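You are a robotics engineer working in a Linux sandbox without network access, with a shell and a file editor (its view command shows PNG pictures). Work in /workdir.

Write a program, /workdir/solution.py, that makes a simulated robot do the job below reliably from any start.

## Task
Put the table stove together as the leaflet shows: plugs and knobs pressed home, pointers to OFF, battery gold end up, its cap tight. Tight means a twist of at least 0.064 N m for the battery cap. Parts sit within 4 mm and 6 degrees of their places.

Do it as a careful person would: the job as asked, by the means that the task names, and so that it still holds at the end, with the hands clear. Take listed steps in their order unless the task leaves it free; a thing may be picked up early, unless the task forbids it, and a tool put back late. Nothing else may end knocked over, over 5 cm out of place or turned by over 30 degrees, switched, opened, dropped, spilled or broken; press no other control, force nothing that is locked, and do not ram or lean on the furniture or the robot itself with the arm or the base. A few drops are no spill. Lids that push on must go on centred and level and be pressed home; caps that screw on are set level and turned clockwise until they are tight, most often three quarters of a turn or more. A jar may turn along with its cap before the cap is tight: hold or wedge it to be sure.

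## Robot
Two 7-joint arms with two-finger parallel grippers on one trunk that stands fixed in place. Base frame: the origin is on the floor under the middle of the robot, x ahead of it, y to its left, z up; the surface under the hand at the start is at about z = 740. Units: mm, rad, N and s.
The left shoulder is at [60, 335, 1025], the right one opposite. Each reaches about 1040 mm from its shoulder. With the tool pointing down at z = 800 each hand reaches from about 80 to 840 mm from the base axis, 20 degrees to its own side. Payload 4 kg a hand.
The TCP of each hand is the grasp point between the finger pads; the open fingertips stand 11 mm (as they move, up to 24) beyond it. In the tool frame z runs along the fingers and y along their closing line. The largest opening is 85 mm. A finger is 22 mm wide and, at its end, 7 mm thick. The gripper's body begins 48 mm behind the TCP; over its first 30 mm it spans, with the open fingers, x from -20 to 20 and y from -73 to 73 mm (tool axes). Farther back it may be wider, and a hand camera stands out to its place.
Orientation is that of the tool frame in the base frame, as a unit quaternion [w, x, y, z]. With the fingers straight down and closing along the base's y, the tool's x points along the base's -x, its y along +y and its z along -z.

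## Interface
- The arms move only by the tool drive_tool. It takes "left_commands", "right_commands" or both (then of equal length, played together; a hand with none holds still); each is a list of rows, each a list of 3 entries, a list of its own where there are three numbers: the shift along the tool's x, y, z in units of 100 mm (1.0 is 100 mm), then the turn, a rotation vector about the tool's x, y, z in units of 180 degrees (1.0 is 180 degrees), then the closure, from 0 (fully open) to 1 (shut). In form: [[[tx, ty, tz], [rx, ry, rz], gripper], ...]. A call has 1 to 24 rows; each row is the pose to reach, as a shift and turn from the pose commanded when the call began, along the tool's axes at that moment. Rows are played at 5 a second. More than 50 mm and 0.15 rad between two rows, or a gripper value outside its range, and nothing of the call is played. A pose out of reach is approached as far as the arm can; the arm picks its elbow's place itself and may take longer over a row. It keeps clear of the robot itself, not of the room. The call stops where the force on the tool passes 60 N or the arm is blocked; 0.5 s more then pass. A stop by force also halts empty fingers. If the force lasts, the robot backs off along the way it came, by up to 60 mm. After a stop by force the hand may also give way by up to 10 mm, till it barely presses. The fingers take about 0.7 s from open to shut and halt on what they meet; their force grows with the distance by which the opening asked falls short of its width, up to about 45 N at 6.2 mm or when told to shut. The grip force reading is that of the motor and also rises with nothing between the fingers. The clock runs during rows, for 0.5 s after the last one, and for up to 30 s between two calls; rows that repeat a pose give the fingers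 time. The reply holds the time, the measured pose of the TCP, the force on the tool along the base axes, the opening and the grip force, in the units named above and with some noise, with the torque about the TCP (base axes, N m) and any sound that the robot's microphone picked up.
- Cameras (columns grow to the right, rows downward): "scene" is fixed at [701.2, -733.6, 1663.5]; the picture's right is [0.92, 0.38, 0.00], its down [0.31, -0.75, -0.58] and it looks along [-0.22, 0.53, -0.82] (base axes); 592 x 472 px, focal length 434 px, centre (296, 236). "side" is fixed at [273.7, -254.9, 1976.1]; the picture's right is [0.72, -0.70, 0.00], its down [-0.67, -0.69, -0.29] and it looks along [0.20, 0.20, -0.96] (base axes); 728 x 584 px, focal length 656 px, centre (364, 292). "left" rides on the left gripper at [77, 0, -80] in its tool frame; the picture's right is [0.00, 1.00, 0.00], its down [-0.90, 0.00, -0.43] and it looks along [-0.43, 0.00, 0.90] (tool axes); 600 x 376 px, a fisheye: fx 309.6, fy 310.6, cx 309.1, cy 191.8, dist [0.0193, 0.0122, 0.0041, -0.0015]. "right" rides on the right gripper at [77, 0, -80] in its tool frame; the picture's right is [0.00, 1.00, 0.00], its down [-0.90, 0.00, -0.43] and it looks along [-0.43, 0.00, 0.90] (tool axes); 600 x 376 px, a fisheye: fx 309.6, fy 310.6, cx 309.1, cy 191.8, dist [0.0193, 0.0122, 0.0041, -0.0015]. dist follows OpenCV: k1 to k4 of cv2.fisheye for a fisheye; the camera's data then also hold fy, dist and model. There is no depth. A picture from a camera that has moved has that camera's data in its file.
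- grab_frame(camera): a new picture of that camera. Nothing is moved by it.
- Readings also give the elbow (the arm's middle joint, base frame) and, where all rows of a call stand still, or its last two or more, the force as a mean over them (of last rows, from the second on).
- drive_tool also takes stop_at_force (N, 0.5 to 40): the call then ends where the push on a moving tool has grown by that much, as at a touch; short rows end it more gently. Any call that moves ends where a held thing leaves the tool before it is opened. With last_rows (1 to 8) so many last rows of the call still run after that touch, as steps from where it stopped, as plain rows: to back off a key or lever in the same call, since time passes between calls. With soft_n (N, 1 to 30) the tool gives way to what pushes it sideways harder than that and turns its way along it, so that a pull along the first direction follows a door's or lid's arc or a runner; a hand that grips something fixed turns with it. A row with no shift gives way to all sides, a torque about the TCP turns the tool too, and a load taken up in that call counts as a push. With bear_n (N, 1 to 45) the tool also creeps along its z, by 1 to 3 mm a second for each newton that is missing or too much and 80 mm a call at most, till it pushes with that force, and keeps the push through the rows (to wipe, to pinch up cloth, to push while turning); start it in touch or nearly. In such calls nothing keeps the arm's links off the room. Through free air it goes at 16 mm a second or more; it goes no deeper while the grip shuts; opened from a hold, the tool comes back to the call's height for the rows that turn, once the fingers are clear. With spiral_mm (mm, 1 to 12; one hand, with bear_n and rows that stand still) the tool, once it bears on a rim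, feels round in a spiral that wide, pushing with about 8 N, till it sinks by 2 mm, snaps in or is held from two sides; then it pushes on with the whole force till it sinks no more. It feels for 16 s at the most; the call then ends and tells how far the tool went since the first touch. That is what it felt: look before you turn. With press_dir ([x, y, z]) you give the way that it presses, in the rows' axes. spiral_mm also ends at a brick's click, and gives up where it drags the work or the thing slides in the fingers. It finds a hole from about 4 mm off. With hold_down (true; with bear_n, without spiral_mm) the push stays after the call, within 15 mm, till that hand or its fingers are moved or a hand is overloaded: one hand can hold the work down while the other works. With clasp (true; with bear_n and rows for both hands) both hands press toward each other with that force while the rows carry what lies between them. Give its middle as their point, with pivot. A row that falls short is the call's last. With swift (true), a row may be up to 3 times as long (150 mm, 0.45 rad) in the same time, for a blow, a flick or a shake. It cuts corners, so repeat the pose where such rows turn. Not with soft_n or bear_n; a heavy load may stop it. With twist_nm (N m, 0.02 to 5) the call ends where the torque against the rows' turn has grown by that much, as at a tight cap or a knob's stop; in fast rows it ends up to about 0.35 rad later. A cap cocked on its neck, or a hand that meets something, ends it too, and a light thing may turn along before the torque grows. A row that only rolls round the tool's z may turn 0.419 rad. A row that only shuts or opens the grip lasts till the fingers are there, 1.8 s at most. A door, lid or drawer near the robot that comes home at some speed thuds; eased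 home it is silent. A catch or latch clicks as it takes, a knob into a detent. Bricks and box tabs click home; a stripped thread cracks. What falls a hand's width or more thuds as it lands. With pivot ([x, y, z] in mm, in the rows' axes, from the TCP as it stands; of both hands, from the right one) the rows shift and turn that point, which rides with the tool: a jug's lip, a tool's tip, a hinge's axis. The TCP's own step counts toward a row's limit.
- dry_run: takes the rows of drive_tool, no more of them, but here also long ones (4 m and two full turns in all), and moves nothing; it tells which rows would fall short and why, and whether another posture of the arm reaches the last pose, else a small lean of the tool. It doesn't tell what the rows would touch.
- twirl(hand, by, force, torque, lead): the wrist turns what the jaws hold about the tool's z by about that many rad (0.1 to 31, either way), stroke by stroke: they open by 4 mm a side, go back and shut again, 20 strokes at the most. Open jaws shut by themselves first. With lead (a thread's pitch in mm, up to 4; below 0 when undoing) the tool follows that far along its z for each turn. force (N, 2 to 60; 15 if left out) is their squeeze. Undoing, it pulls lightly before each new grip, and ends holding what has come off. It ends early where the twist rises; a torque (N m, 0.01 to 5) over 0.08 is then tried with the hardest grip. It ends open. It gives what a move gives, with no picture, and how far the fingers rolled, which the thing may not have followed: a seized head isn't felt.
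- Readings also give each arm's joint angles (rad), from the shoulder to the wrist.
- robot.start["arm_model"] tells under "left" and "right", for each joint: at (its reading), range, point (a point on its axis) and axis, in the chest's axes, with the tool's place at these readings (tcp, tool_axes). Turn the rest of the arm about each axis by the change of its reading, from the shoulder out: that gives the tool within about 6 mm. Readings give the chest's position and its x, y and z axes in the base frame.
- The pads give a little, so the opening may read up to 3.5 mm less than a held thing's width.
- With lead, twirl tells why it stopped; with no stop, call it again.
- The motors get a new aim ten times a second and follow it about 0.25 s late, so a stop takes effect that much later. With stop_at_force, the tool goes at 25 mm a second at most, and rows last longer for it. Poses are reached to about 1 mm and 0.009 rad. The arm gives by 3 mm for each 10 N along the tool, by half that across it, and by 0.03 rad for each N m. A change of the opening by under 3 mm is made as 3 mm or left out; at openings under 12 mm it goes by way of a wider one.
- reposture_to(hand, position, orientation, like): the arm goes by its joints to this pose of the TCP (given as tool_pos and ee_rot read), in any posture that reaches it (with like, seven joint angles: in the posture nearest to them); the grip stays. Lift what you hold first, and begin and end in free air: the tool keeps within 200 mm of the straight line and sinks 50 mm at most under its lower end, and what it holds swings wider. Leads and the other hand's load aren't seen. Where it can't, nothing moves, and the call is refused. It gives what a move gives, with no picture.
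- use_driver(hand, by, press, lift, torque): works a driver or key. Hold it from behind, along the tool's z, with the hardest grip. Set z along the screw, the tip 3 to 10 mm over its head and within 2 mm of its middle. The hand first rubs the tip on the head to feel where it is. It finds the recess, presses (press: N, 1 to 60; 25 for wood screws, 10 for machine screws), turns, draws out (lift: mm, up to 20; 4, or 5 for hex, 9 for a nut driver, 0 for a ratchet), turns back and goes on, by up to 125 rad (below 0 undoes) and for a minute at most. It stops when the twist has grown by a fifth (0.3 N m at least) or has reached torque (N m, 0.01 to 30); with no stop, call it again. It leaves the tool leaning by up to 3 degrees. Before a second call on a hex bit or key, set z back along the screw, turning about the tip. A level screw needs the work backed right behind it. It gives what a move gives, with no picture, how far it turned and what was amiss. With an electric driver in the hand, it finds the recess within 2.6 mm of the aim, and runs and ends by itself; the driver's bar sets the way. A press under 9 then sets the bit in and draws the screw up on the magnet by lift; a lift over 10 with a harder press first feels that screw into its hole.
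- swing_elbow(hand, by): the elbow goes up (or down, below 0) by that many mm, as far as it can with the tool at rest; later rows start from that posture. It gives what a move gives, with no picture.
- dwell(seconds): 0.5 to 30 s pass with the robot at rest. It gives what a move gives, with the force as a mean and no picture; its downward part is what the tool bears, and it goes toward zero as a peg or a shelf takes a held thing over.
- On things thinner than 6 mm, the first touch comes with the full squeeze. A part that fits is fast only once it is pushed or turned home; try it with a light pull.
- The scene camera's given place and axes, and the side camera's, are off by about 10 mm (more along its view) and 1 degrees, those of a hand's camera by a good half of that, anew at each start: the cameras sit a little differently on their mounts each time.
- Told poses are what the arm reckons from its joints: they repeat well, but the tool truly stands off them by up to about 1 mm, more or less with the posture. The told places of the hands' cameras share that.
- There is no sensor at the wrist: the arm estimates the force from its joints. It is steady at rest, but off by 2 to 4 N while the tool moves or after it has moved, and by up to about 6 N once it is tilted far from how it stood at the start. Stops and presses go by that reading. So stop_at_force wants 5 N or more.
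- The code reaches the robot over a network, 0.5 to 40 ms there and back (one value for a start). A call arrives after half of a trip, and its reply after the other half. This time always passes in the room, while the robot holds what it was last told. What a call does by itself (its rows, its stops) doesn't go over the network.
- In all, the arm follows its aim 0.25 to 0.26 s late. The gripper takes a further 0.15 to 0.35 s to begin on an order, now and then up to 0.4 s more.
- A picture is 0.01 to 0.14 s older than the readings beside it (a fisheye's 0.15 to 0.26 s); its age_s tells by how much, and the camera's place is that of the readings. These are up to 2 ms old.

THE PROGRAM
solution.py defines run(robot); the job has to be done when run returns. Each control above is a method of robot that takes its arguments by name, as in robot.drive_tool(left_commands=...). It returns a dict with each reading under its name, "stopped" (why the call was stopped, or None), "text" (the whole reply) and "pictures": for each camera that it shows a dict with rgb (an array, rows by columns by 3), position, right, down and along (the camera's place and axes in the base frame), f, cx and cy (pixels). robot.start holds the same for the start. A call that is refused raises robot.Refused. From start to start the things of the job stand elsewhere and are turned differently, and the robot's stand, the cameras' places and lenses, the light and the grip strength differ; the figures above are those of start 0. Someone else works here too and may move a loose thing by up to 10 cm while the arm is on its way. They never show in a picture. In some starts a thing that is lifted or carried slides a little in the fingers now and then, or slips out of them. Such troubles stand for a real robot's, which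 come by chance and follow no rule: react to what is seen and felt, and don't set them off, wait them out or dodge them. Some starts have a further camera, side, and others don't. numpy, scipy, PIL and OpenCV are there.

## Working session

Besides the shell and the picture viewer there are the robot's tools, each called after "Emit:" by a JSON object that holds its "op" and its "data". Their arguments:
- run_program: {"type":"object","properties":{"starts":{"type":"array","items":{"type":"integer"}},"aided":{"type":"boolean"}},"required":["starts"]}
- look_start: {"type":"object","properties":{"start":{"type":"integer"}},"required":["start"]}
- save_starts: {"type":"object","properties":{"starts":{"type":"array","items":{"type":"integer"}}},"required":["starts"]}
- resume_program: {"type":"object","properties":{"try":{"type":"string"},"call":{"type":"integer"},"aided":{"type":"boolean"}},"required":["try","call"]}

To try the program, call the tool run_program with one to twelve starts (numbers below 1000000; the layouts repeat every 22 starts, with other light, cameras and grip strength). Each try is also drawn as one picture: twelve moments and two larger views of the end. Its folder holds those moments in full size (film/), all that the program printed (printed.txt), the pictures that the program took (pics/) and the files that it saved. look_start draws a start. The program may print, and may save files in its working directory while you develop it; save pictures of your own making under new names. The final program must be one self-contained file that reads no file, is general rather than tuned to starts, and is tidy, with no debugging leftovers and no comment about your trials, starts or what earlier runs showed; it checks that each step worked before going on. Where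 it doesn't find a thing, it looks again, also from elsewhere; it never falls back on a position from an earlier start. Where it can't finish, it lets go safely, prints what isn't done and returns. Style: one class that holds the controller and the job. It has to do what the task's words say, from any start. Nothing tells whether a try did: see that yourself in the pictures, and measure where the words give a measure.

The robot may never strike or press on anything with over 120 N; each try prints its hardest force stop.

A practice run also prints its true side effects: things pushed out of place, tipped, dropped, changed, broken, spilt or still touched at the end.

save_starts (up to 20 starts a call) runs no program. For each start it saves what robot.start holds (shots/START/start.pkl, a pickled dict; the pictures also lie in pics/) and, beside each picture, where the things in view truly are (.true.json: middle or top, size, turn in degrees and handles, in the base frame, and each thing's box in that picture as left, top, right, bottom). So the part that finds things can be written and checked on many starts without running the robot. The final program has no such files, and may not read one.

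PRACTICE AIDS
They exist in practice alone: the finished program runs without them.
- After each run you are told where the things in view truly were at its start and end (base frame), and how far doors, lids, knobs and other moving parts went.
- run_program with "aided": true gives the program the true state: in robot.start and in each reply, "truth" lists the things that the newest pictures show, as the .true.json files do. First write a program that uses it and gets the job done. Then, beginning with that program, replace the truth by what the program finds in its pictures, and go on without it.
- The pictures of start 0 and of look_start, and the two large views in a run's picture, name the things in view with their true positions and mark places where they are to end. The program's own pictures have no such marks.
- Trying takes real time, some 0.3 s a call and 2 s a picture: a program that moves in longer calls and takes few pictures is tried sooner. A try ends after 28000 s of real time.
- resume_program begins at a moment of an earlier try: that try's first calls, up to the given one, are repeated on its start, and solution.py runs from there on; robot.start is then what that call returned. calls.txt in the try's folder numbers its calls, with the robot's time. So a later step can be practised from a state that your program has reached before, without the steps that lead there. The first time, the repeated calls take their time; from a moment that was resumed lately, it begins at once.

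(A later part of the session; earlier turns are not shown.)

```bash
cd /workdir && cat src/d_find.py src/e_plan.py
```

```text
# ---------------------------------------------------------------- finding things

CELL = 2.0
GRID = np.stack(np.meshgrid(np.arange(140, 1040, CELL), np.arange(-760, 760, CELL), [0.0], indexing="ij"), -1)[:, :, 0]


def outline_in(view, shape, pose):
    return np.vstack(shape(seen_from(view, pose)))


def unsigned(shape):
    """The same outline for any background."""
    return lambda eye: [piece * np.repeat([1, 1, 0], 3) for piece in shape(eye)]


def agreement(view, shape, pose):
    """The share of an outline that the picture bears out; what is hidden beyond half of it counts against it."""
    found = match(view, moved(outline_in(view, shape, pose), pose), 2)
    hits = (found.weight * np.exp(-0.5 * (found.offset / 0.9) ** 2)).sum()
    return hits / max(found.visible.sum(), 0.5 * len(found.visible))


def fit(view, shape, pose, free=(0, 1), reaches=(6, 3, 2)):
    """Moves the free entries of a pose until the outline lies on the picture's edges."""
    pose, units = np.array(pose, float), np.diag([1, 1, 1, 0.02])[list(free)]
    for reach in reaches:
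        outline = outline_in(view, shape, pose)
        found = match(view, moved(outline, pose), reach)
        pose = pose + solve(lambda x: np.r_[misfit(view, placed(outline[:, :3], pose + x @ units), found), 0.2 * x],
                            np.zeros(len(free)), reach / 3) @ units
    return pose, agreement(view, shape, pose)


def locate(view, shape, pose, with_yaw=False, reaches=(9, 5, 3, 2)):
    """Fits an outline that may be some mm from where it is expected, by its tones and by any edge."""
    both, results = (shape, unsigned(shape)), []
    for by in both:
        fitted, _ = fit(view, by, pose, (0, 1, 3) if with_yaw else (0, 1), reaches)
        results.append((fitted, [agreement(view, judge, fitted) for judge in both]))
    fitted, scores = max(results, key=lambda result: sum(result[1]))
    return fitted, max(scores)


def near_stove(stove, margin):
    return (np.abs(((GRID - stove[:3]) @ about_z(stove[3]))[..., :2]) < STOVE_HALF + margin).all(-1)


def overhead(view, z, stride=1):
    """The view's tones on the grid at height z, and how far each cell can be trusted."""
    points = (GRID[::stride, ::stride] + z * UP).astype(np.float32)
    pixels, rays = project(view, points), points - view.place
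    steepness = rays[..., 2] ** 2 / (rays ** 2).sum(-1)
    return np.log(sample(view.colour, pixels) + 1) @ TONES, (sample(view.free, pixels) > 0.99) * steepness ** 8


def mosaic(views, z, table_tones):
    """Maps of how dark, warm, red and grey the plane at height z looks beside the table."""
    total, weights = 0.0, 1e-6
    for view in views:
        tones, weight = overhead(view, z)
        total, weights = total + (tones - table_tones[view.hand]) * weight[..., None], weights + weight
    light, warm, red = np.moveaxis(total / weights[..., None], -1, 0)
    maps = {"dark": (-light - 1.5 * warm - 0.6) / 0.6, "warm": (warm - 0.2) / 0.3,
            "red": (red - 0.06) / 0.1, "grey": -warm / 0.15}
    return {name: np.clip(values, 0, 1).astype(np.float32) for name, values in maps.items()}


def table_tone(views):
    """The commonest tone beside the middle of the work place."""
    layers = [overhead(view, TABLE, 5) for view in views]
    x, y = GRID[::5, ::5, 0], GRID[::5, ::5, 1]
    table = (np.abs(x - 570) < 270) & (np.abs(np.abs(y) - 450) < 130)
    return np.median(np.vstack([tones[table & (weight > 0.01)] for tones, weight in layers]), 0)


def peaks(score, count, apart):
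    score, cells = score.astype(np.float32), []
    for _ in range(count):
        _, best, _, (column, row) = cv2.minMaxLoc(score)
        if best > 0.08:
            cells.append(GRID[row, column, :2])
        cv2.circle(score, (column, row), int(apart / CELL), 0, -1)
    return cells


def find_rectangle(shade, half, z, yaws):
    """The pose at which a rectangle stands out best in a map, and how well (up to 1)."""
    span = np.arange(-half.sum(), half.sum() + 1, CELL)
    patch = np.stack(np.meshgrid(span, span, indexing="ij"), -1)
    results = []
    for yaw in yaws:
        beyond = (np.abs(patch @ about_z(yaw)[:2, :2]) - half).max(-1)
        inside, outside = (beyond < 0) & (beyond > -14), (beyond > 0) & (beyond < 14)
        score = cv2.filter2D(shade, -1, inside / inside.sum() - outside / outside.sum())
        _, best, _, (column, row) = cv2.minMaxLoc(score)
        results.append((np.r_[GRID[row, column, :2], z, yaw], best))
    return max(results, key=lambda result: result[1])


def calibrate(views, stove):
    """Fits both camera mounts and the stove's pose to the bare stove and the fingers in all views."""
    def camera(x, i):
        return mounted(views[i], x[:6] if views[i].hand == "left" else x[6:12], x[15 + 3 * i:][:3])

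    def pose(x):
        return np.array([x[12], x[13], TOP, x[14] / 100])

    def residuals(x):
        rows = [x[:12] * np.repeat([0.1, 0.5, 0.1, 0.5], 3), 1.5 * x[15:]]
        for i, (outline, on_stove, fingers, on_fingers) in enumerate(sightings):
            view = camera(x, i)
            rows += [misfit(view, placed(outline[:, :3], pose(x)), on_stove),
                     misfit(view, fingers[:, :3] + x[15 + 3 * i:][:3], on_fingers) * (finger_reach > 0)]
        return np.concatenate(rows)

    x = np.r_[np.zeros(12), stove[:2], 100 * stove[3], np.zeros(3 * len(views))]
    for reach, finger_reach in (16, 0), (10, 0), (6, 0), (3, 0), (3, 8), (3, 4), (2, 2), (2, 2):
        sightings = []
        for i in range(len(views)):
            view = camera(x, i)
            outline, fingers = outline_in(view, stove_outline, pose(x)), finger_outline(view)
            on_stove = match(view, moved(outline, pose(x)), reach)
            view.free = np.ones_like(view.free)
            sightings.append((outline, on_stove, fingers, match(view, fingers, max(finger_reach, 1))))
        x = solve(residuals, x, max(reach, finger_reach) / 3)
    return {"left": x[:6], "right": x[6:12]}, pose(x)


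def clearest(views, name, pose, count):
    """The views that show a thing at that pose best."""
    rim = placed(circle(KINDS[name].radius + 4, KINDS[name].height / 2, ANY)[:, :3], pose)
    merits = []
    for view in views:
        ray = view.place - pose[:3]
        merits.append(sample(view.free, project(view, rim)[None]).mean() ** 3 * ray[2] ** 2 / np.linalg.norm(ray) ** 3)
    return [views[i] for i in np.argsort(merits)[::-1][:count] if merits[i] >= 0.6 * max(merits)]


def examine(views, name, pose):
    """Fits a thing of unknown yaw near a pose; gives its pose and how well the views agree with it."""
    shape, period, results = KINDS[name].outline, KINDS[name].period, []
    for view in clearest(views, name, pose, 3):
        if period and not results:
            tries = [fit(view, shape, pose + [0, 0, 0, k * period / 18], (0, 1, 3)) for k in range(18)]
            results.append(max(tries, key=lambda result: result[1]))
        else:
            results.append(fit(view, shape, results[0][0] if period else pose, (0, 1, 3) if period else (0, 1)))
    poses, scores = map(np.array, zip(*results))
    return np.average(poses, 0, scores ** 4 + 1e-9), scores.mean()


def candidates(views, name, maps, allowed):
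    """Places on the table that look like the thing, each examined by its outline."""
    colour, inner, outer, _ = KINDS[name].look
    if name == "block":
        poses = [find_rectangle(maps[colour] * allowed, BLOCK_HALF, TABLE, np.arange(0, np.pi, 0.1))[0]]
    else:
        span = np.arange(-(outer // CELL + 5), outer // CELL + 6) * CELL
        radius = np.hypot(*np.meshgrid(span, span))
        band = (radius >= inner) & (radius <= outer)
        beside = ((radius > outer + 2) & (radius < outer + 8)) | ((radius < inner - 2) & (radius > inner - 8))
        score = cv2.filter2D(maps[colour], -1, band / band.sum() - beside / beside.sum())
        poses = [np.r_[xy, TABLE, 0.0] for xy in peaks(score * allowed, 9, outer + 5)]
    found = [examine(views, name, pose) for pose in poses]
    return [Record(name=name, pose=pose, score=score, mounted=False) for pose, score in found]


def overlap(a, b):
    """Whether two things on the table would stand in each other."""
    small, large = sorted((a, b), key=lambda thing: KINDS[thing.name].radius)
    offset, radius = (small.pose - large.pose)[:3] @ about_z(large.pose[3]), KINDS[small.name].radius
    if large.name == "block":
        return np.linalg.norm(np.maximum(np.abs(offset[:2]) - BLOCK_HALF, 0)) < radius - 3
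    radius = BLOCK_HALF[0] if small.name == "block" else radius
    return KINDS[large.name].hole - radius + 3 < np.hypot(*offset[:2]) < KINDS[large.name].radius + radius - 5


def find_things(views, table_tones, names, known, allowed):
    """Looks on the table for one thing for each name given, apart from the things already known."""
    maps, options, wanted, found = {}, [], list(names), []
    for name in dict.fromkeys(names):
        z = 9 * round(KINDS[name].look[3] / 9)
        if z not in maps:
            maps[z] = mosaic(views, TABLE + z, table_tones)
        options += candidates(views, name, maps[z], allowed)
    for option in sorted(options, key=lambda thing: -thing.score - 0.002 * KINDS[thing.name].radius):
        if option.score > 0.5 and option.name in wanted and not any(overlap(option, other) for other in known + found):
            wanted.remove(option.name)
            found.append(option)
    return found


def table_top(grey):
    """The cells of the table, which is warmer in tone than the floor round it."""
    bare = grey < 0.5
    rows = bare[:, np.abs(GRID[0, :, 1]) < 550].mean(1) > 0.3
    columns = bare[np.abs(GRID[:, 0, 0] - 620) < 280].mean(0) > 0.4
    return cv2.dilate(np.outer(rows, columns).astype(np.uint8), np.ones((9, 9))) > 0


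def leaflet_heights(grey, stove):
    """The leaflet leans behind the stove: a ramp that rises from the near edge of its pale sheet."""
    offset = GRID - stove[:3]
    behind = (offset[..., 0] > STOVE_HALF[0] + 70) & (np.abs(offset[..., 1]) < 480)
    pale = ((cv2.blur(grey, (3, 3)) > 0.5) & behind).astype(np.uint8)
    sheet = cv2.morphologyEx(pale, cv2.MORPH_CLOSE, np.ones((1, 15)))
    sheet = cv2.morphologyEx(sheet, cv2.MORPH_OPEN, np.ones((3, 90)))
    return TABLE + np.minimum(2.0 * CELL * np.maximum.accumulate(sheet, 0).cumsum(0), 300)


# ---------------------------------------------------------------- choosing grips

ALL_ROUND = np.arange(24) * np.pi / 12


def cells(points):
    index = np.rint((points[..., :2] - GRID[0, 0, :2]) / CELL).astype(int)
    return np.clip(index[..., 0], 0, GRID.shape[0] - 1), np.clip(index[..., 1], 0, GRID.shape[1] - 1)


def slab(x, y, z, pitch=CELL):
    """Points that fill a box, given by its three ranges."""
    return box_points(*[np.linspace(low, high, int(np.ceil((high - low) / pitch)) + 1) for low, high in (x, y, z)])


def top_points(name):
    """Points that cover a thing as it is seen from above."""
    shape = KINDS[name]
    if name == "block":
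        return slab((-20, 20), (-60, 60), (20, 20), 1.4)
    points = slab((-shape.radius, shape.radius), (-shape.radius, shape.radius), (shape.height, shape.height), 1.4)
    radius = np.hypot(points[:, 0], points[:, 1])
    solid = radius >= shape.hole
    if name == "pan rest":
        prongs = (np.abs(np.abs(points[:, 0]) - np.abs(points[:, 1])) < 4.5) & (radius > 38)
        points[~prongs, 2] = 7
        solid |= prongs
    return points[solid & (radius <= shape.radius)]


def height_map(ground, stove, things):
    """The height of whatever stands within 2 mm of each cell of the grid."""
    heights = np.where(near_stove(stove, 0), TOP, ground).astype(np.float32)
    inlet = placed(slab((25, 85), (-258, -230), (-20, -20), 1.4), stove)
    for points in [inlet] + [placed(top_points(thing.name), thing.pose) for thing in things]:
        np.maximum.at(heights, cells(points), points[:, 2])
    return cv2.dilate(heights, np.ones((3, 3)))


def hand_points(opening):
    """Points on the underside of the fingers, their links, the body, the camera and the forearm."""
    inner, tip = opening / 2, fingertip(opening)
    half = np.vstack([slab((-11, 11), (inner, inner + 7), (tip, tip), 3),
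                      slab((-11, 11), (inner, inner + 14), (tip - 36, tip - 6), 5),
                      slab((-20, 20), (inner, inner + 24), (tip - 36, tip - 36), 5),
                      slab((-20, 20), (0, 66 + opening / 11), (-48, -48), 5),
                      slab((-40, 40), (0, 45), (-70, -70), 6), slab((40, 108), (0, 28), (-64, -64), 6)])
    forearm = [circle(55, z, ANY)[:, :3] for z in range(-110, -320, -40)]
    return np.vstack([half, half * [1, -1, 1], *forearm])


def wrist_from_shoulder(hand, tcp, turn):
    return tcp - 309.5 * tool_axes(turn)[:, 2] - SHOULDER[hand]


def strain(hand, tcp, turn):
    """A cost for nearing the limits of the arm's reach, its wrist or the other arm; infinite beyond them."""
    wrist = wrist_from_shoulder(hand, tcp, turn)
    twist = abs(wrap(turn[0] - heading(wrist)))
    near, far = np.linalg.norm(wrist), np.linalg.norm(wrist + max(TOP + 100 - tcp[2], 0) * UP)
    across = -SIDE[hand] * (wrist + SHOULDER[hand])[1]
    if twist > 2.6 or near < 262 or far > 722 or across > 320 or wrist[0] < min(140 + 0.5 * across, 280):
        return np.inf
    return 0.05 * twist + max(twist - 2.1, 0) + max(320 - near, far - 670, 0) / 60 + max(across - 100, 0) / 250


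def crowding(layers, points, tcp, turn):
    """A cost for how near the hand comes to things, by height maps with ever wider margins."""
    points = points @ tool_axes(turn).T + tcp
    index, cost = cells(points), 0.0
    floor = TOP if points[:, 2].min() > TOP - 2 else TABLE
    for heights, weight in zip(layers, (20.0, 1.5, 0.5)):
        under = heights[index]
        depth = np.where(under > floor, under + 2 - points[:, 2], 0).max()
        cost += weight * (depth > 0) * (1 + depth / 50)
    return cost


def shortfall(heights, points, tcp, turn):
    """How far the hand would have to rise to be clear."""
    points = points @ tool_axes(turn).T + tcp
    return (heights[cells(points)] - points[:, 2]).max()


def with_margins(heights):
    return [heights] + [cv2.dilate(heights, cv2.getStructuringElement(cv2.MORPH_ELLIPSE, (n, n))) for n in (5, 11)]


def grips(name):
    """Ways to hold a part: the lean, and the TCP's place from its foot in axes that head with the camera."""
    shape = KINDS[name]
    holds = {"drip tray": [((0, -71), 0.35), ((0, 71), -0.35)], "pan rest": [((-50, 0), 0.0)]}.get(name, [((0, 0), 0.0)])
    for pitch in (0, 0.1, -0.1, 0.2, -0.2, 0.3, -0.3, 0.4, -0.4, 0.5, 0.6, 0.7):
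        for xy, roll in holds:
            along = tool_axes((0, pitch, roll))[:, 2]
            tips = max(shape.tips, 11 * abs(np.sin(pitch)) - 0.5)
            middle = min(max(shape.height - tips, 0) / 2, 8)
            ahead = np.tan(pitch) * middle + (np.clip((tips - shape.tips) / np.tan(pitch), -7, 7) if pitch else 0)
            offset = np.r_[xy, tips] + [ahead, 0, 0] - along * fingertip(shape.width)
            yield Record(lean=(pitch, roll), offset=offset, cost=abs(pitch) * (4 + 6 * abs(pitch)))


def stance(grip, foot, bearing):
    """The TCP and turn for a part with its foot at that place."""
    return foot[:3] + about_z(bearing) @ grip.offset, np.array([bearing, *grip.lean])


def bearings(name, yaw):
    """Headings that the camera's side can have on a part, in groups that hold it alike."""
    if name == "knob":
        return [[yaw], [yaw + np.pi]]
    if name == "pan rest":
        return [yaw + np.pi / 4 + np.arange(4) * np.pi / 2]
    return [ALL_ROUND]


def jaws(name):
    """The openings with which a part is approached and let go."""
    width = KINDS[name].width
    return {"drip tray": (14, 13), "pan rest": (24, 18)}.get(name, (min(width + 14, 85), width + 9))


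def best_stance(hand, grip, foot, headings, layers, points, failed=()):
    """The least cost at which a hand holds a part with its foot at that place, and the heading for it."""
    options = []
    for bearing in headings:
        tcp, turn = stance(grip, foot, bearing)
        cost = strain(hand, tcp, turn) + sum(abs(wrap(bearing - other)) < 0.5 for other in failed)
        options.append((cost + crowding(layers, points, tcp, turn) if cost < np.inf else cost, bearing))
    return min(options)


def plan_grip(part, seat, heights, busy_hand, failed):
    """The hand, grip and headings that take a part and set it on its seat with the most room to spare."""
    layers, best = with_margins(heights), Record(cost=np.inf)
    taking, leaving = [hand_points(opening) for opening in jaws(part.name)]
    for grip in grips(part.name):
        for hand in SIDE:
            cost, own = grip.cost + 0.3 * (hand != busy_hand), [other for other in failed if other.hand == hand]
            for here, there in zip(bearings(part.name, part.pose[3]), bearings(part.name, seat[3])):
                if cost >= best.cost:
                    continue
                take_cost, take = best_stance(hand, grip, part.pose, here, layers, taking, [g.take for g in own])
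                leave_cost, leave = best_stance(hand, grip, seat, there, layers, leaving, [g.leave for g in own])
                if cost + take_cost + leave_cost < best.cost:
                    best = Record(hand=hand, lean=grip.lean, offset=grip.offset, take=take, leave=leave,
                                  cost=cost + take_cost + leave_cost)
    return best
```

```bash
cd /workdir && cat src/f_ctrl.py
```

```text
# ---------------------------------------------------------------- the robot at work

# Poses of the left hand (x, y, z, heading, lean); the right hand's are their mirror images.
PARK = (330, 580, 1070, -1.57, 0.0)
SURVEY = [(380, 480, 1040, -1.57, 0.25), (680, 480, 1030, -1.57, 0.25), (700, 130, 1020, -0.5, 0.4),
          (520, 110, 1000, 0.9, 0.3), (560, 110, 990, -2.7, 0.25), (370, 150, 1040, -1.57, 0.25)]


class StoveFitter:
    def __init__(self, robot):
        self.robot, self.reading = robot, robot.start
        self.arms = {hand: Record(opening=85.0) for hand in SIDE}
        for self.hand in SIDE:
            self.take_stock()
        self.levers, self.mounts = {}, {hand: np.zeros(6) for hand in SIDE}
        self.table_tones = self.stove = self.table = self.ground = None
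        self.things, self.held, self.snapped = [], None, False

    # ------------------------------------------------------------ moving the working hand

    @property
    def arm(self):
        return self.arms[self.hand]

    def read(self, name):
        return np.array(self.reading[f"{self.hand}_{name}"], float)

    def measured_axes(self):
        return Rotation.from_quat(np.roll(self.read("ee_rot"), -1)).as_matrix()

    def take_stock(self):
        """Takes the measured pose for the commanded one, which rows are counted from."""
        arm = self.arm
        arm.tcp, arm.axes = self.read("tool_pos"), self.measured_axes()
        arm.fixes, arm.turn_fixes = np.ones(3), 1
        arm.turn = turn_of(arm.axes)
        joint = -SIDE[self.hand] * self.read("joint angles")[6]
        arm.twist = joint + wrap(arm.turn[0] - heading(wrist_from_shoulder(self.hand, arm.tcp, arm.turn)) - joint)

    def drive(self, rows, **options):
        closure = float(np.clip(1 - self.arm.opening / 85, 0, 1))
        rows = [[(shift / 100).tolist(), (spin / np.pi).tolist(), closure] for shift, spin in rows]
        self.reading = self.robot.drive_tool(**{f"{self.hand}_commands": rows}, **options)
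        sounds = self.reading["text"].partition("heard:")[2]
        self.snapped = self.snapped or "snap" in sounds or "click" in sounds

    def stay(self, count, **options):
        self.drive([np.zeros((2, 3))] * count, **options)

    def jaws_to(self, opening):
        self.arm.opening = opening
        self.stay(2)
        return float(self.read("gripper_width"))

    def follow(self, poses, **options):
        """Plays poses (TCP, turn, twist) and keeps track of the commanded pose."""
        arm = self.arm
        for chunk in (poses[i:i + 24] for i in range(0, len(poses), 24)):
            self.drive([((tcp - arm.tcp) @ arm.axes, Rotation.from_matrix(arm.axes.T @ tool_axes(turn)).as_rotvec())
                        for tcp, turn, _ in chunk], **options)
            arm.tcp, arm.turn, arm.twist = chunk[-1]
            arm.axes, error = tool_axes(arm.turn), self.read("tool_pos") - arm.tcp
            if "out of reach" in self.reading["text"]:
                self.take_stock()
                if np.linalg.norm(error) > 5:
                    return
            elif self.reading["stopped"] and options and np.hypot(*error[:2]) < 3:
                arm.tcp, arm.fixes[2] = arm.tcp + error * UP, 0
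            elif self.reading["stopped"]:
                self.take_stock()
            elif np.linalg.norm(self.read("force")) < 5 and not options:
                if np.linalg.norm(error[arm.fixes > 0]) > 3:
                    arm.fixes, arm.turn_fixes = np.zeros(3), 0
                arm.fixes, arm.turn_fixes = np.minimum(arm.fixes + 1, 6), min(arm.turn_fixes + 1, 20)
                spin = Rotation.from_matrix(arm.axes.T @ self.measured_axes()).as_rotvec()
                arm.tcp = arm.tcp + error / arm.fixes
                arm.axes = arm.axes @ Rotation.from_rotvec(spin / arm.turn_fixes).as_matrix()
            if self.reading["stopped"]:
                return

    def path(self, stops, stride):
        """Poses along straight lines through stops (TCP, turn); the wrist turns the way round that it can."""
        poses = [(self.arm.tcp, self.arm.turn, self.arm.twist)]
        for tcp, turn in stops:
            tcp0, turn0, twist0 = poses[-1]
            toward0, toward = [heading(wrist_from_shoulder(self.hand, *pose)) for pose in ((tcp0, turn0), (tcp, turn))]
            twist, change = wrap(turn[0] - toward), turn - turn0
            if abs(wrap(change[0])) < 0.01:
                twist = twist0 + wrap(twist - twist0)
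            change[0] = twist - twist0 + wrap(toward - toward0)
            change[0] += wrap(turn[0] - turn0[0] - change[0])
            count = int(max(np.linalg.norm(tcp - tcp0) / stride, np.linalg.norm(change) / 0.125)) + 1
            poses += [(tcp0 + (tcp - tcp0) * share, turn0 + change * share, twist0 + (twist - twist0) * share)
                      for share in np.r_[np.arange(1, count + 1) / count, 1]]
        return poses[1:]

    def move(self, *stops, stride=40, settle=0):
        poses = self.path(stops, stride)
        self.follow(poses + poses[-1:] * settle)
        if self.reading["stopped"]:
            raise RuntimeError(f"the {self.hand} hand was stopped: {self.reading['stopped']}")

    def rise(self, by, stride=15):
        self.move((self.arm.tcp + by * UP, self.arm.turn), stride=stride)

    def lower(self, tcp, stride=2.5, force=6):
        """Goes straight down to a place, or to a touch; tells how far above the place the hand then is."""
        self.follow(self.path([(tcp, self.arm.turn)], stride), stop_at_force=force)
        return self.read("tool_pos")[2] - tcp[2]

    def tallest(self):
        return max([thing.pose[2] + KINDS[thing.name].height for thing in self.things if thing.mounted] + [TOP + 40])

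    def travel(self, tcp, turn):
        """Goes to a pose with the hand and its load over everything on the table, and comes to rest."""
        safe, here = self.tallest() + 15 + (self.held.grip.offset[2] if self.held else 25), self.arm.tcp
        stops = [(np.r_[here[:2], safe], self.arm.turn)] if here[2] < safe - 3 else []
        if tcp[2] < safe - 3:
            stops.append((np.r_[tcp[:2], safe], turn))
        self.move(*stops, (tcp, turn), settle=2)

    def go_to_post(self, post):
        x, y, z, bearing, lean = post
        self.travel(np.array([x, y * SIDE[self.hand], z], float), np.array([bearing * SIDE[self.hand], lean, 0]))

    def unwind(self):
        """Brings the shoulder back if it has gone over backward, where its first joint soon runs out."""
        swing, lift = self.read("joint angles")[:2]
        if lift < 0 or abs(swing) > 2.3:
            self.go_to_post(PARK)
            like = [0.0, 0.5, 0.0, 1.5, 0.0, 1.2, self.read("joint angles")[6]]
            self.reading = self.robot.reposture_to(hand=self.hand, position=self.read("tool_pos").tolist(),
                                                   orientation=self.read("ee_rot").tolist(), like=like)
            self.take_stock()

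    def use(self, hand):
        """Only one hand is over the table at a time."""
        if hand != self.hand:
            self.go_to_post(PARK)
            self.hand = hand

    # ------------------------------------------------------------ looking

    def picture(self):
        picture = self.robot.grab_frame(camera=self.hand)["pictures"][self.hand]
        tcp = self.read("tool_pos")
        lever = self.levers.setdefault(self.hand, camera_axes(picture) @ (picture["position"] - tcp))
        return make_view(picture, self.hand, tcp, self.measured_axes(), float(self.read("gripper_width")), lever)

    def corrected(self, view):
        return mask_fingers(mounted(view, self.mounts[view.hand]))

    def without_stove(self, view):
        return masked(view, [placed(slab(*zip(-STOVE_HALF, STOVE_HALF), (TABLE - TOP, 0), 65), self.stove)])

    def heights(self, *left_out):
        return height_map(self.ground, self.stove, [thing for thing in self.things
                                                    if not any(thing is other for other in left_out)])

    def clear_height(self, tcp, turn):
        """The TCP's height at which the hand is over all that is known there, and over any loose part."""
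        heights = np.maximum(with_margins(self.heights())[-1], TOP)
        return tcp[2] + shortfall(heights, hand_points(self.arm.opening), tcp, turn) + 10

    def look_at(self, target, turn, distance):
        """A view of a point from about that far, with the hand clear of everything."""
        axes = tool_axes(turn)
        places = [target - axes @ [77 - slant * far, 0, far - 80]
                  for far in np.linspace(distance, 150, 4) for slant in (0.22, 0.35, 0.5, 0.7)]
        tcp = next((place for place in places if strain(self.hand, place, turn) < np.inf), places[0])
        tcp[2] = max(tcp[2], self.clear_height(tcp, turn))
        if np.hypot(*(tcp - self.arm.tcp)[:2]) < 90 and tcp[2] > self.arm.tcp[2] and np.allclose(axes, self.arm.axes, atol=0.1):
            self.move((np.r_[self.arm.tcp[:2], tcp[2]], turn), (tcp, turn), stride=25, settle=2)
        else:
            self.travel(tcp, turn)
        return self.corrected(self.picture())

    def tour(self, shift=(0, 0, 0, 0, 0)):
        """Views of the whole table from both hands."""
        views = []
        for hand in sorted(SIDE, key=lambda name: name != self.hand):
            self.use(hand)
            self.arm.opening = 85
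            for post in SURVEY:
                self.go_to_post(np.add(post, shift))
                views.append(self.picture())
        return views

    def on_stove(self, place):
        return np.r_[placed(place, self.stove), self.stove[3]]

    def stove_is_at(self, pose):
        """Moves the stove, and all that is mounted on it, in the robot's picture of the table."""
        for thing in self.things:
            if thing.mounted:
                place = (thing.pose - self.stove)[:3] @ about_z(self.stove[3])
                thing.pose = np.r_[placed(place, pose), pose[3]]
        self.stove = pose

    def survey(self):
        self.use("left")
        for shift in (0, 0, 0, 0, 0), (-30, 30, 40, 0.3, 0):
            views = self.tour(shift)
            self.table_tones = {hand: table_tone([view for view in views if view.hand == hand]) for hand in SIDE}
            grey = mosaic(views, TOP, self.table_tones)["grey"]
            stove, score = find_rectangle(grey, STOVE_HALF, TOP, np.arange(-0.45, 0.46, 0.03))
            if score > 0.35:
                break
        else:
            raise RuntimeError("the stove was not found")
        self.mounts, self.stove = calibrate(views, stove)
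        self.things = [Record(name=name, pose=self.on_stove([x, y, 0]), mounted=True) for name, x, y in FITTINGS]
        views = [self.corrected(view) for view in views]
        grey = mosaic([self.without_stove(view) for view in views], TABLE, self.table_tones)["grey"]
        self.table, self.ground = table_top(grey), leaflet_heights(grey, self.stove)
        self.take_in(views)

    def missing(self):
        names = ["block"] + [step.name for step in LEAFLET if step.name != "spark plug"]
        for thing in self.things:
            if thing.name in names:
                names.remove(thing.name)
        return names

    def take_in(self, views):
        """Adds those of the missing things that these views show."""
        allowed = self.table & ~near_stove(self.stove, 5) & (self.ground == TABLE)
        loose = [thing for thing in self.things if not thing.mounted]
        found = find_things([self.without_stove(view) for view in views], self.table_tones, self.missing(), loose, allowed)
        self.things += found
        for block in (thing for thing in found if thing.name == "block"):
            self.fill_block(block)

    def fill_block(self, block):
        """The plugs not yet mounted stand in the block, and are taken from it in order."""
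        self.things = [thing for thing in self.things if thing.mounted or thing.name != "spark plug"]
        taken = sum(thing.name == "spark plug" for thing in self.things)
        self.things += [Record(name="spark plug", pose=np.r_[foot, 0.0], mounted=False)
                        for foot in placed(PLUGS_IN_BLOCK, block.pose)[taken:]]

    def loose(self, name):
        return [thing for thing in self.things if thing.name == name and not thing.mounted]

    def forget(self, *gone):
        self.things = [thing for thing in self.things if not any(thing is other for other in gone)]
        if not self.loose("block"):
            self.things = [thing for thing in self.things if thing.mounted or thing.name != "spark plug"]

    def search(self, name, near):
        """Looks for a thing from above where it was last, then over the whole table."""
        wanted = "block" if name == "spark plug" else name
        if near is not None:
            self.take_in([self.look_at(np.r_[near[:2], TABLE], self.arm.turn, 380)])
        for shift in (0, 0, 0, 0, 0), (-30, 40, -30, 0.3, 0):
            if wanted in self.missing():
                views = [self.corrected(view) for view in self.tour(shift)]
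                self.forget(*[thing for thing in self.things if not thing.mounted])
                self.take_in(views)
            if self.loose(name):
                return
        raise LookupError(f"no {name} was found")
```

```bash
cd /workdir && cat src/g_job.py; cat dev/tail.py
```

```text
    def find_stove_again(self):
        """Looks at the whole stove from high up, in case it has been moved."""
        views = []
        for y in (-100, 100):
            view = self.look_at(np.r_[self.stove[0], y + 60 * SIDE[self.hand], TOP], self.arm.turn, 330)
            views.append(self.without_load(view))
        grey = mosaic(views, TOP, self.table_tones)["grey"]
        pose, _ = find_rectangle(grey, STOVE_HALF, TOP, self.stove[3] + np.arange(-0.45, 0.46, 0.03))
        pose, score = max((fit(view, stove_outline, pose, (0, 1, 3), (12, 6, 3, 2)) for view in views), key=lambda r: r[1])
        if score > 0.25:
            self.stove_is_at(pose)

    # ------------------------------------------------------------ taking a part

    def approach(self, step, failed):
        """Brings a hand over a part for this step and measures the part there; gives it and the grip for it."""
        name, near = step.name, None
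        for _ in range(6):
            if near is not None or not self.loose(name):
                self.search(name, near)
            seat, parts = self.on_stove(step.place), self.loose(name)
            part = parts[0] if name == "spark plug" else max(parts, key=lambda thing: thing.pose[1] * step.place[1])
            below = [thing for thing in self.things
                     if thing.mounted and np.hypot(*(thing.pose - seat)[:2]) < 5 and not KINDS[thing.name].hole]
            seat[2] = max(seat[2], step.entry - KINDS[name].tips)
            grip = plan_grip(part, seat, self.heights(part, *below), self.hand, failed)
            if grip.cost == np.inf:
                raise RuntimeError(f"the {name} is out of reach")
            self.use(grip.hand)
            self.arm.opening = max(jaws(name)[0], 30)
            sign = self.loose("block")[0] if name == "spark plug" else part
            shape, before = KINDS[sign.name], sign.pose
            view = self.look_at(before[:3] + 10 * UP, stance(grip, before, grip.take)[1], max(165, 3 * shape.radius))
            sign.pose, score = locate(view, shape.outline, before, shape.period)
            near = None if score > 0.45 else before
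            if near is None and np.linalg.norm((sign.pose - before)[:2]) < 6:
                if sign is part:
                    grip.take += sign.pose[3] - before[3]
                else:
                    self.fill_block(sign)
                    part = self.loose(name)[0]
                if self.still_there(sign, part, grip):
                    return part, grip
                near = before
            if near is not None:
                self.forget(sign)
        raise RuntimeError(f"the {name} could not be made out")

    def still_there(self, sign, part, grip):
        """A last look, at the part or at what it stands in, with the fingertips just over it."""
        tcp, turn = stance(grip, part.pose, grip.take)
        high = max(self.arm.tcp[2], self.clear_height(tcp, turn))
        self.move((np.r_[self.arm.tcp[:2], high], self.arm.turn), (np.r_[tcp[:2], high], turn), stride=25)
        self.arm.opening = jaws(part.name)[0]
        self.lower(tcp + (KINDS[part.name].height - KINDS[part.name].tips + 5) * UP, stride=5, force=8)
        self.move((self.arm.tcp, turn))
        pose, score = locate(self.corrected(self.picture()), KINDS[sign.name].outline, sign.pose, reaches=(4, 2))
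        return score > 0.3 and np.linalg.norm(pose - sign.pose) < 3.5

    def take(self, part, grip):
        tcp, _ = stance(grip, part.pose, grip.take)
        self.arm.opening = jaws(part.name)[0]
        short = self.lower(tcp, stride=5, force=8)
        if short > 3:
            raise RuntimeError(f"the fingers met something {short:.0f} mm above their place on the {part.name}")
        width = self.jaws_to(0)
        if abs(width - KINDS[part.name].width) > 3:
            raise RuntimeError(f"the jaws shut to {width:.1f} mm on the {part.name}")
        grip.offset = grip.offset + (self.read("tool_pos") - tcp) * UP
        self.held, self.snapped = Record(part=part, grip=grip), False
        self.rise(24, stride=8)

    def holding(self):
        return self.held is not None and abs(self.read("gripper_width") - KINDS[self.held.part.name].width) < 3

    def in_hand(self):
        """Where the held part is if it has not slid, with the yaw of its seat."""
        return np.r_[self.read("tool_pos") - about_z(self.arm.turn[0]) @ self.held.grip.offset, self.stove[3]]

    def without_load(self, view):
        if self.held is None or KINDS[self.held.part.name].hole:
            return view
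        shape = KINDS[self.held.part.name]
        hull = np.vstack([circle(shape.radius + 2, z, ANY)[:, :3] for z in (0, shape.height)])
        return masked(view, [placed(hull, self.in_hand())])

    # ------------------------------------------------------------ mounting it

    def aim(self, step):
        """Carries the part beside its seat, looks at both, and gives the TCP and turn that put it home."""
        shape, grip = KINDS[step.name], self.held.grip
        for first in True, False:
            seat = self.on_stove(step.place)
            tcp, turn = stance(grip, seat, grip.leave)
            back = 0 if shape.hole else 32 + 0.6 * shape.radius + 30 * np.sin(turn[1])
            self.travel(tcp + (self.tallest() + 15 - seat[2]) * UP - back * level(turn[0]), turn)
            if not self.holding():
                raise RuntimeError(f"the {step.name} slipped out of the fingers")
            view = self.corrected(self.picture())
            base = min((thing for thing in self.things if thing.name == step.onto and thing.mounted),
                       key=lambda thing: np.linalg.norm((thing.pose - seat)[:2]))
            pose, score = locate(self.without_load(view), KINDS[step.onto].outline, base.pose)
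            offset = (pose - base.pose) * (score > 0.35)
            if score > 0.35 or not first:
                break
            self.find_stove_again()
        if base.pose[2] == TOP or np.linalg.norm(offset) > 5:   # parts higher up have play of their own
            self.stove_is_at(self.stove + offset)
        elif shape.hole:
            offset /= 2
        return stance(grip, seat + offset - self.held_offset(view), grip.leave)

    def held_offset(self, view):
        """How far the held part is seen to have slid from its place in the hand; small amounts are doubted."""
        name, expected = self.held.part.name, self.in_hand()
        expected[:3] += 1.3 * unit(expected[:3] - view.place)       # it looks a little farther off than it is
        pose, _ = locate(view, KINDS[name].outline, expected)
        free = (0, 1) if name == "drip tray" else (0, 1, 2)
        pose, score = fit(view, unsigned(KINDS[name].outline), pose, free, (4, 3, 2, 2, 2))
        offset = (pose - expected)[:3] @ about_z(self.arm.turn[0])
        doubt = np.array({"drip tray": (2, 3, 1), "spark plug": (12, 12, 12)}.get(name, (1.2, 9, 1.5)))
        return np.r_[about_z(self.arm.turn[0]) @ (offset ** 3 / (offset ** 2 + doubt ** 2)), 0] * (score > 0.35)

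    def seat(self, step):
        """Lowers the part onto its seat, and feels for the way in if it lands on the rim."""
        depth = step.entry - TOP - step.place[2]
        enough = depth - min(0.55 * depth, 13)
        for _ in range(3):
            home, turn = self.aim(step)
            start = home + (depth + (36 if KINDS[step.name].hole else 10)) * UP
            self.move((np.r_[home[:2], self.arm.tcp[2]], turn), (start, turn), stride=20)
            self.lower(home - 6 * UP)
            on_rim = self.read("tool_pos")[2] - home[2] > enough
            if self.holding() and on_rim:
                self.stay(3, bear_n=8, spiral_mm=4)
                self.take_stock()
            if not self.holding():
                raise RuntimeError(f"the {step.name} slipped out of the fingers")
            if self.read("tool_pos")[2] - home[2] <= enough:
                if on_rim and KINDS[step.onto].look:        # feeling about drags a loose base aside: ease it back
                    self.move((self.arm.tcp + (home - self.arm.tcp) * [0.5, 0.5, 0], turn), settle=1)
                return
        raise RuntimeError(f"the {step.name} did not go onto its seat")

    def let_go(self):
        name, self.held = self.held.part.name, None
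        self.jaws_to(jaws(name)[1])
        self.rise(KINDS[name].height - KINDS[name].tips + 12, stride=10)

    def over(self, part, opening, tips):
        """Brings the upright hand over a mounted part; gives the TCP that has the fingertips at that height on it."""
        grip = Record(lean=(0, 0), offset=(tips + fingertip(opening)) * UP)
        layers, points = with_margins(self.heights(part)), hand_points(opening)
        cost, bearing = best_stance(self.hand, grip, part.pose, self.arm.turn[:1], layers, points)
        if cost > 1.5:
            options = [(*best_stance(hand, grip, part.pose, ALL_ROUND, layers, points), hand) for hand in SIDE]
            _, bearing, hand = min(options, key=lambda option: option[0] + (option[2] != self.hand))
            self.use(hand)
        tcp, turn = stance(grip, part.pose, bearing)
        above = tcp + (KINDS[part.name].height - tips + 14) * UP
        self.arm.opening = opening
        if cost > 1.5:
            self.travel(above, turn)
        else:
            self.move((above, turn), settle=3)
        return tcp

    def push_down(self):
        """Pushes harder step by step until something snaps, giving way sideways so that the stove stays put."""
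        sag = -0.2 * level(heading(self.arm.tcp - SHOULDER[self.hand]))
        gone, force = np.zeros(3), np.zeros(3)
        while force[2] < 51 and gone[2] > -54 and not self.snapped:
            shift = 0.2 * force * [1, 1, 0] + 3 * (sag - UP)
            self.drive([(shift @ self.arm.axes, np.zeros(3))] * 3)
            if self.reading["stopped"]:
                return self.take_stock()
            gone, force = gone + shift, self.read("force")
        self.drive([(-gone @ self.arm.axes * k / 4, np.zeros(3)) for k in range(1, 5)])

    def pinch_pin(self, plug):
        """Shuts the jaws on a plug's pin, so that they can push on its shoulder without sliding off."""
        self.lower(self.over(plug, 16, 47.5), stride=4)
        for _ in range(4):
            width = self.jaws_to(0)
            if 0.7 < width < 5:
                return
            self.jaws_to(16)
            self.rise(3 if width > 5 else -3)
        raise RuntimeError("the spark plug is not in its hole")

    def press(self, part):
        """Presses a plug or a knob home."""
        for _ in range(3):
            if self.snapped:
                return
            if part.name == "spark plug":
                self.pinch_pin(part)
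                self.lower(self.arm.tcp - 8 * UP)
            elif not 4 < self.lower(self.over(part, 0, KINDS[part.name].height) - 8 * UP) < 14:
                raise RuntimeError(f"the {part.name} is not on its seat")
            self.push_down()
            self.jaws_to(16)
            self.rise(25)
        if not self.snapped:
            print(f"A {part.name} was pressed hard but was not heard to snap home.")

    def tighten(self, cap):
        """Turns the battery cap clockwise until the wrist feels it tight, and feels that it has gone down."""
        for _ in range(3):
            self.lower(self.over(cap, 42, 5), stride=5, force=8)
            tight = any(self.twirl(by=24, torque=0.12, lead=2) for _ in range(3))
            self.rise(30)
            height = self.lower(self.over(cap, 0, KINDS[cap.name].height) - 14 * UP) - 14
            self.rise(20)
            if tight and height < -THREAD / 2:
                cap.pose[2] -= THREAD
                return
            if tight:                                   # cocked on its neck: undo it and start again
                self.lower(self.over(cap, 42, 5), stride=5, force=8)
                self.twirl(by=-4, lead=-2)
                self.rise(30)
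        raise RuntimeError("the battery cap did not get tight")

    def twirl(self, **how):
        self.reading = self.robot.twirl(hand=self.hand, force=20, **how)
        tight = "torque" in (self.reading["stopped"] or "")
        self.take_stock()
        self.jaws_to(42)
        return tight

    def inspect(self, part):
        """Checks by sight, if need be from two sides, that a part is on its seat."""
        shape = KINDS[part.name]
        target = part.pose[:3] + shape.height * UP * (not shape.hole)
        for turn in self.arm.turn, np.array([self.arm.turn[0] - np.copysign(1.2, self.arm.twist), 0, 0]):
            view = self.look_at(target, turn, max(150, 3 * shape.radius))
            pose, score = fit(view, unsigned(shape.outline), part.pose, (0, 1, 3) if shape.period else (0, 1))
            if score > 0.33 and np.linalg.norm((pose - part.pose)[:2]) < 4.8 and abs(pose[3] - part.pose[3]) < 0.1:
                return
        raise RuntimeError(f"the {part.name} is not seen on its seat")

    def mount(self, step):
        """One step of the leaflet, with fresh tries after a mishap."""
        failed, part = [], None
        for attempt in range(7):
            try:
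                if attempt:
                    self.recover(part)
                part, grip = self.approach(step, failed)
                failed.append(grip)
                self.take(part, grip)
                self.seat(step)
                self.let_go()
                part.pose, part.mounted = self.on_stove(step.place), True
                if part.name in ("spark plug", "knob"):
                    self.press(part)
                elif part.name == "battery cap":
                    self.tighten(part)
                return self.inspect(part)
            except (RuntimeError, self.robot.Refused) as mishap:
                print(f"Mishap: {mishap}.")
        raise RuntimeError(f"the {step.name} could not be mounted")

    def recover(self, part):
        """Frees the hand after a mishap, and looks for a part that has got away."""
        near = self.arm.tcp
        astray = part is not None and (part.mounted or (self.held is not None and not self.holding()))
        self.free_hand()
        if astray:
            self.forget(part)
            self.search(part.name, near)

    def free_hand(self):
        """Puts a held part back where it was taken, and lifts the empty hand."""
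        if self.holding():
            tcp, turn = stance(self.held.grip, self.held.part.pose, self.held.grip.take)
            self.travel(tcp + 30 * UP, turn)
            self.lower(tcp - 3 * UP)
            self.let_go()
        else:
            self.held = None
            self.jaws_to(min(self.read("gripper_width") + 10, 85))
            self.rise(max(self.clear_height(self.arm.tcp, self.arm.turn) - self.arm.tcp[2], 5))

    def assemble(self):
        steps = list(LEAFLET)
        try:
            self.survey()
            while steps:
                self.mount(steps[0])
                steps.pop(0)
            print("The stove is put together.")
        except (RuntimeError, LookupError, self.robot.Refused) as mishap:
            print(f"Stopped, since {mishap}. Not done: {', '.join(step.name for step in steps)}.")
        self.go_to_post(PARK)


def run(robot):
    StoveFitter(robot).assemble()


# ---- development logging
import pickle as _pk, traceback as _tb, re as _re
np.set_printoptions(suppress=True, linewidth=200, precision=2)
_L = Record(f=None, n=0, me=None, tag='', depth=0, calls=0)
def _say(*a):
    print('%6.1f' % _L.me.reading['time_s'] if _L.me else '', *a, file=_L.f, flush=True)
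def _extra(r):
    return ' | '.join(x for x in r['text'].split('\n') if x and not x.startswith(('time_s','left_','right_','chest','truth','left joints','right joints','stopped')))[:400]
class _R:
    def __init__(s, r): s.r = r; s.start = r.start; s.Refused = r.Refused
    def grab_frame(s, **k):
        r = s.r.grab_frame(**k); me = _L.me; _L.n += 1; _L.calls += 1; h = k['camera']
        d = dict(r['pictures'][h]); d['truth'] = r.get('truth'); d['read'] = {a: b for a, b in me.reading.items() if a not in ('pictures', 'text', 'truth')}
        d['state'] = dict(levers=me.levers, mounts=me.mounts, stove=me.stove, things=me.things, tones=me.table_tones, held=me.held, ground=None if me.ground is None else me.ground.astype(np.int16), table=me.table, call=_L.calls)
        _pk.dump(d, open('v%03d_%s_%s.pkl' % (_L.n, h, _L.tag), 'wb')); _say('  pic', _L.n, h, _L.tag)
        return r
    def __getattr__(s, n):
        def f(**k):
            _L.calls += 1; r = getattr(s.r, n)(**k); h = _L.me.hand; o = {a: b for a, b in k.items() if 'commands' not in a}
            print('%6.1f' % r['time_s'], '    .', h[0], n if n != 'drive_tool' else len(k[h + '_commands']), o or '', r[h + '_tool_pos'], 'F', r[h + '_force'], 'w', r[h + '_gripper_width'], 'q7', r[h + '_joint angles'][6], ('STOP ' + r['stopped'].split('; the commanded')[0]) if r['stopped'] else '', _extra(r), file=_L.f, flush=True)
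            return r
        return f
def _brief(x):
    if isinstance(x, Record): return '<view>' if hasattr(x, 'colour') else '{' + ' '.join('%s' % _brief(v) for v in vars(x).values()) + '}'
    if isinstance(x, (tuple, list)): return '(' + ' '.join(_brief(v) for v in x) + ')'
    if isinstance(x, (float, np.floating)): return '%.2f' % x
    return '' if x is None else str(x)
def _wrapm(name):
    g = getattr(StoveFitter, name)
    def f(self, *a, **k):
        old = _L.tag; what = getattr(a[0], 'name', a[0] if isinstance(a[0], str) else '') if a else ''
        _L.tag = name + '-' + what.replace(' ', ''); _say('>', name, what)
        try:
            r = g(self, *a, **k)
            if r is not None: _say('<', name, what, _brief(r))
            return r
        except Exception as e:
            if not getattr(e, 'told', 0): _say('!!', name, what, repr(e)[:300]); e.told = 1
            raise
        finally: _L.tag = old
    setattr(StoveFitter, name, f)
for _n in 'survey search approach take aim seat press tighten inspect mount recover put_back stand_up find_stove_again held_offset'.split():
    if hasattr(StoveFitter, _n): _wrapm(_n)
_fit, _find = fit, find_things
def fit(view, shape, pose, *a, **k):
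    r = _fit(view, shape, pose, *a, **k)
    if not _L.depth and _L.f: _say('  fit', _L.tag, r[0], 'd', r[0] - pose, 'score %.2f' % r[1])
    return r
_locate = locate
def locate(view, shape, pose, *a, **k):
    _L.depth += 1; r = _locate(view, shape, pose, *a, **k); _L.depth -= 1
    if not _L.depth and _L.f: _say('  fit', _L.tag, r[0], 'd', r[0] - pose, 'score %.2f' % r[1])
    return r
def find_things(*a, **k):
    _L.depth += 1; r = _find(*a, **k); _L.depth -= 1
    _say('  found', len(r), 'of', len(a[2]), [(t.name, t.pose.round(1).tolist(), round(float(t.score), 2)) for t in r]); return r
def run(robot):
    _L.f = open('log.txt', 'w'); me = _L.me = StoveFitter(_R(robot))
    try: me.assemble()
    except Exception: _say(_tb.format_exc()); print(_tb.format_exc()[-500:])
    _say('mounts', me.mounts)
```

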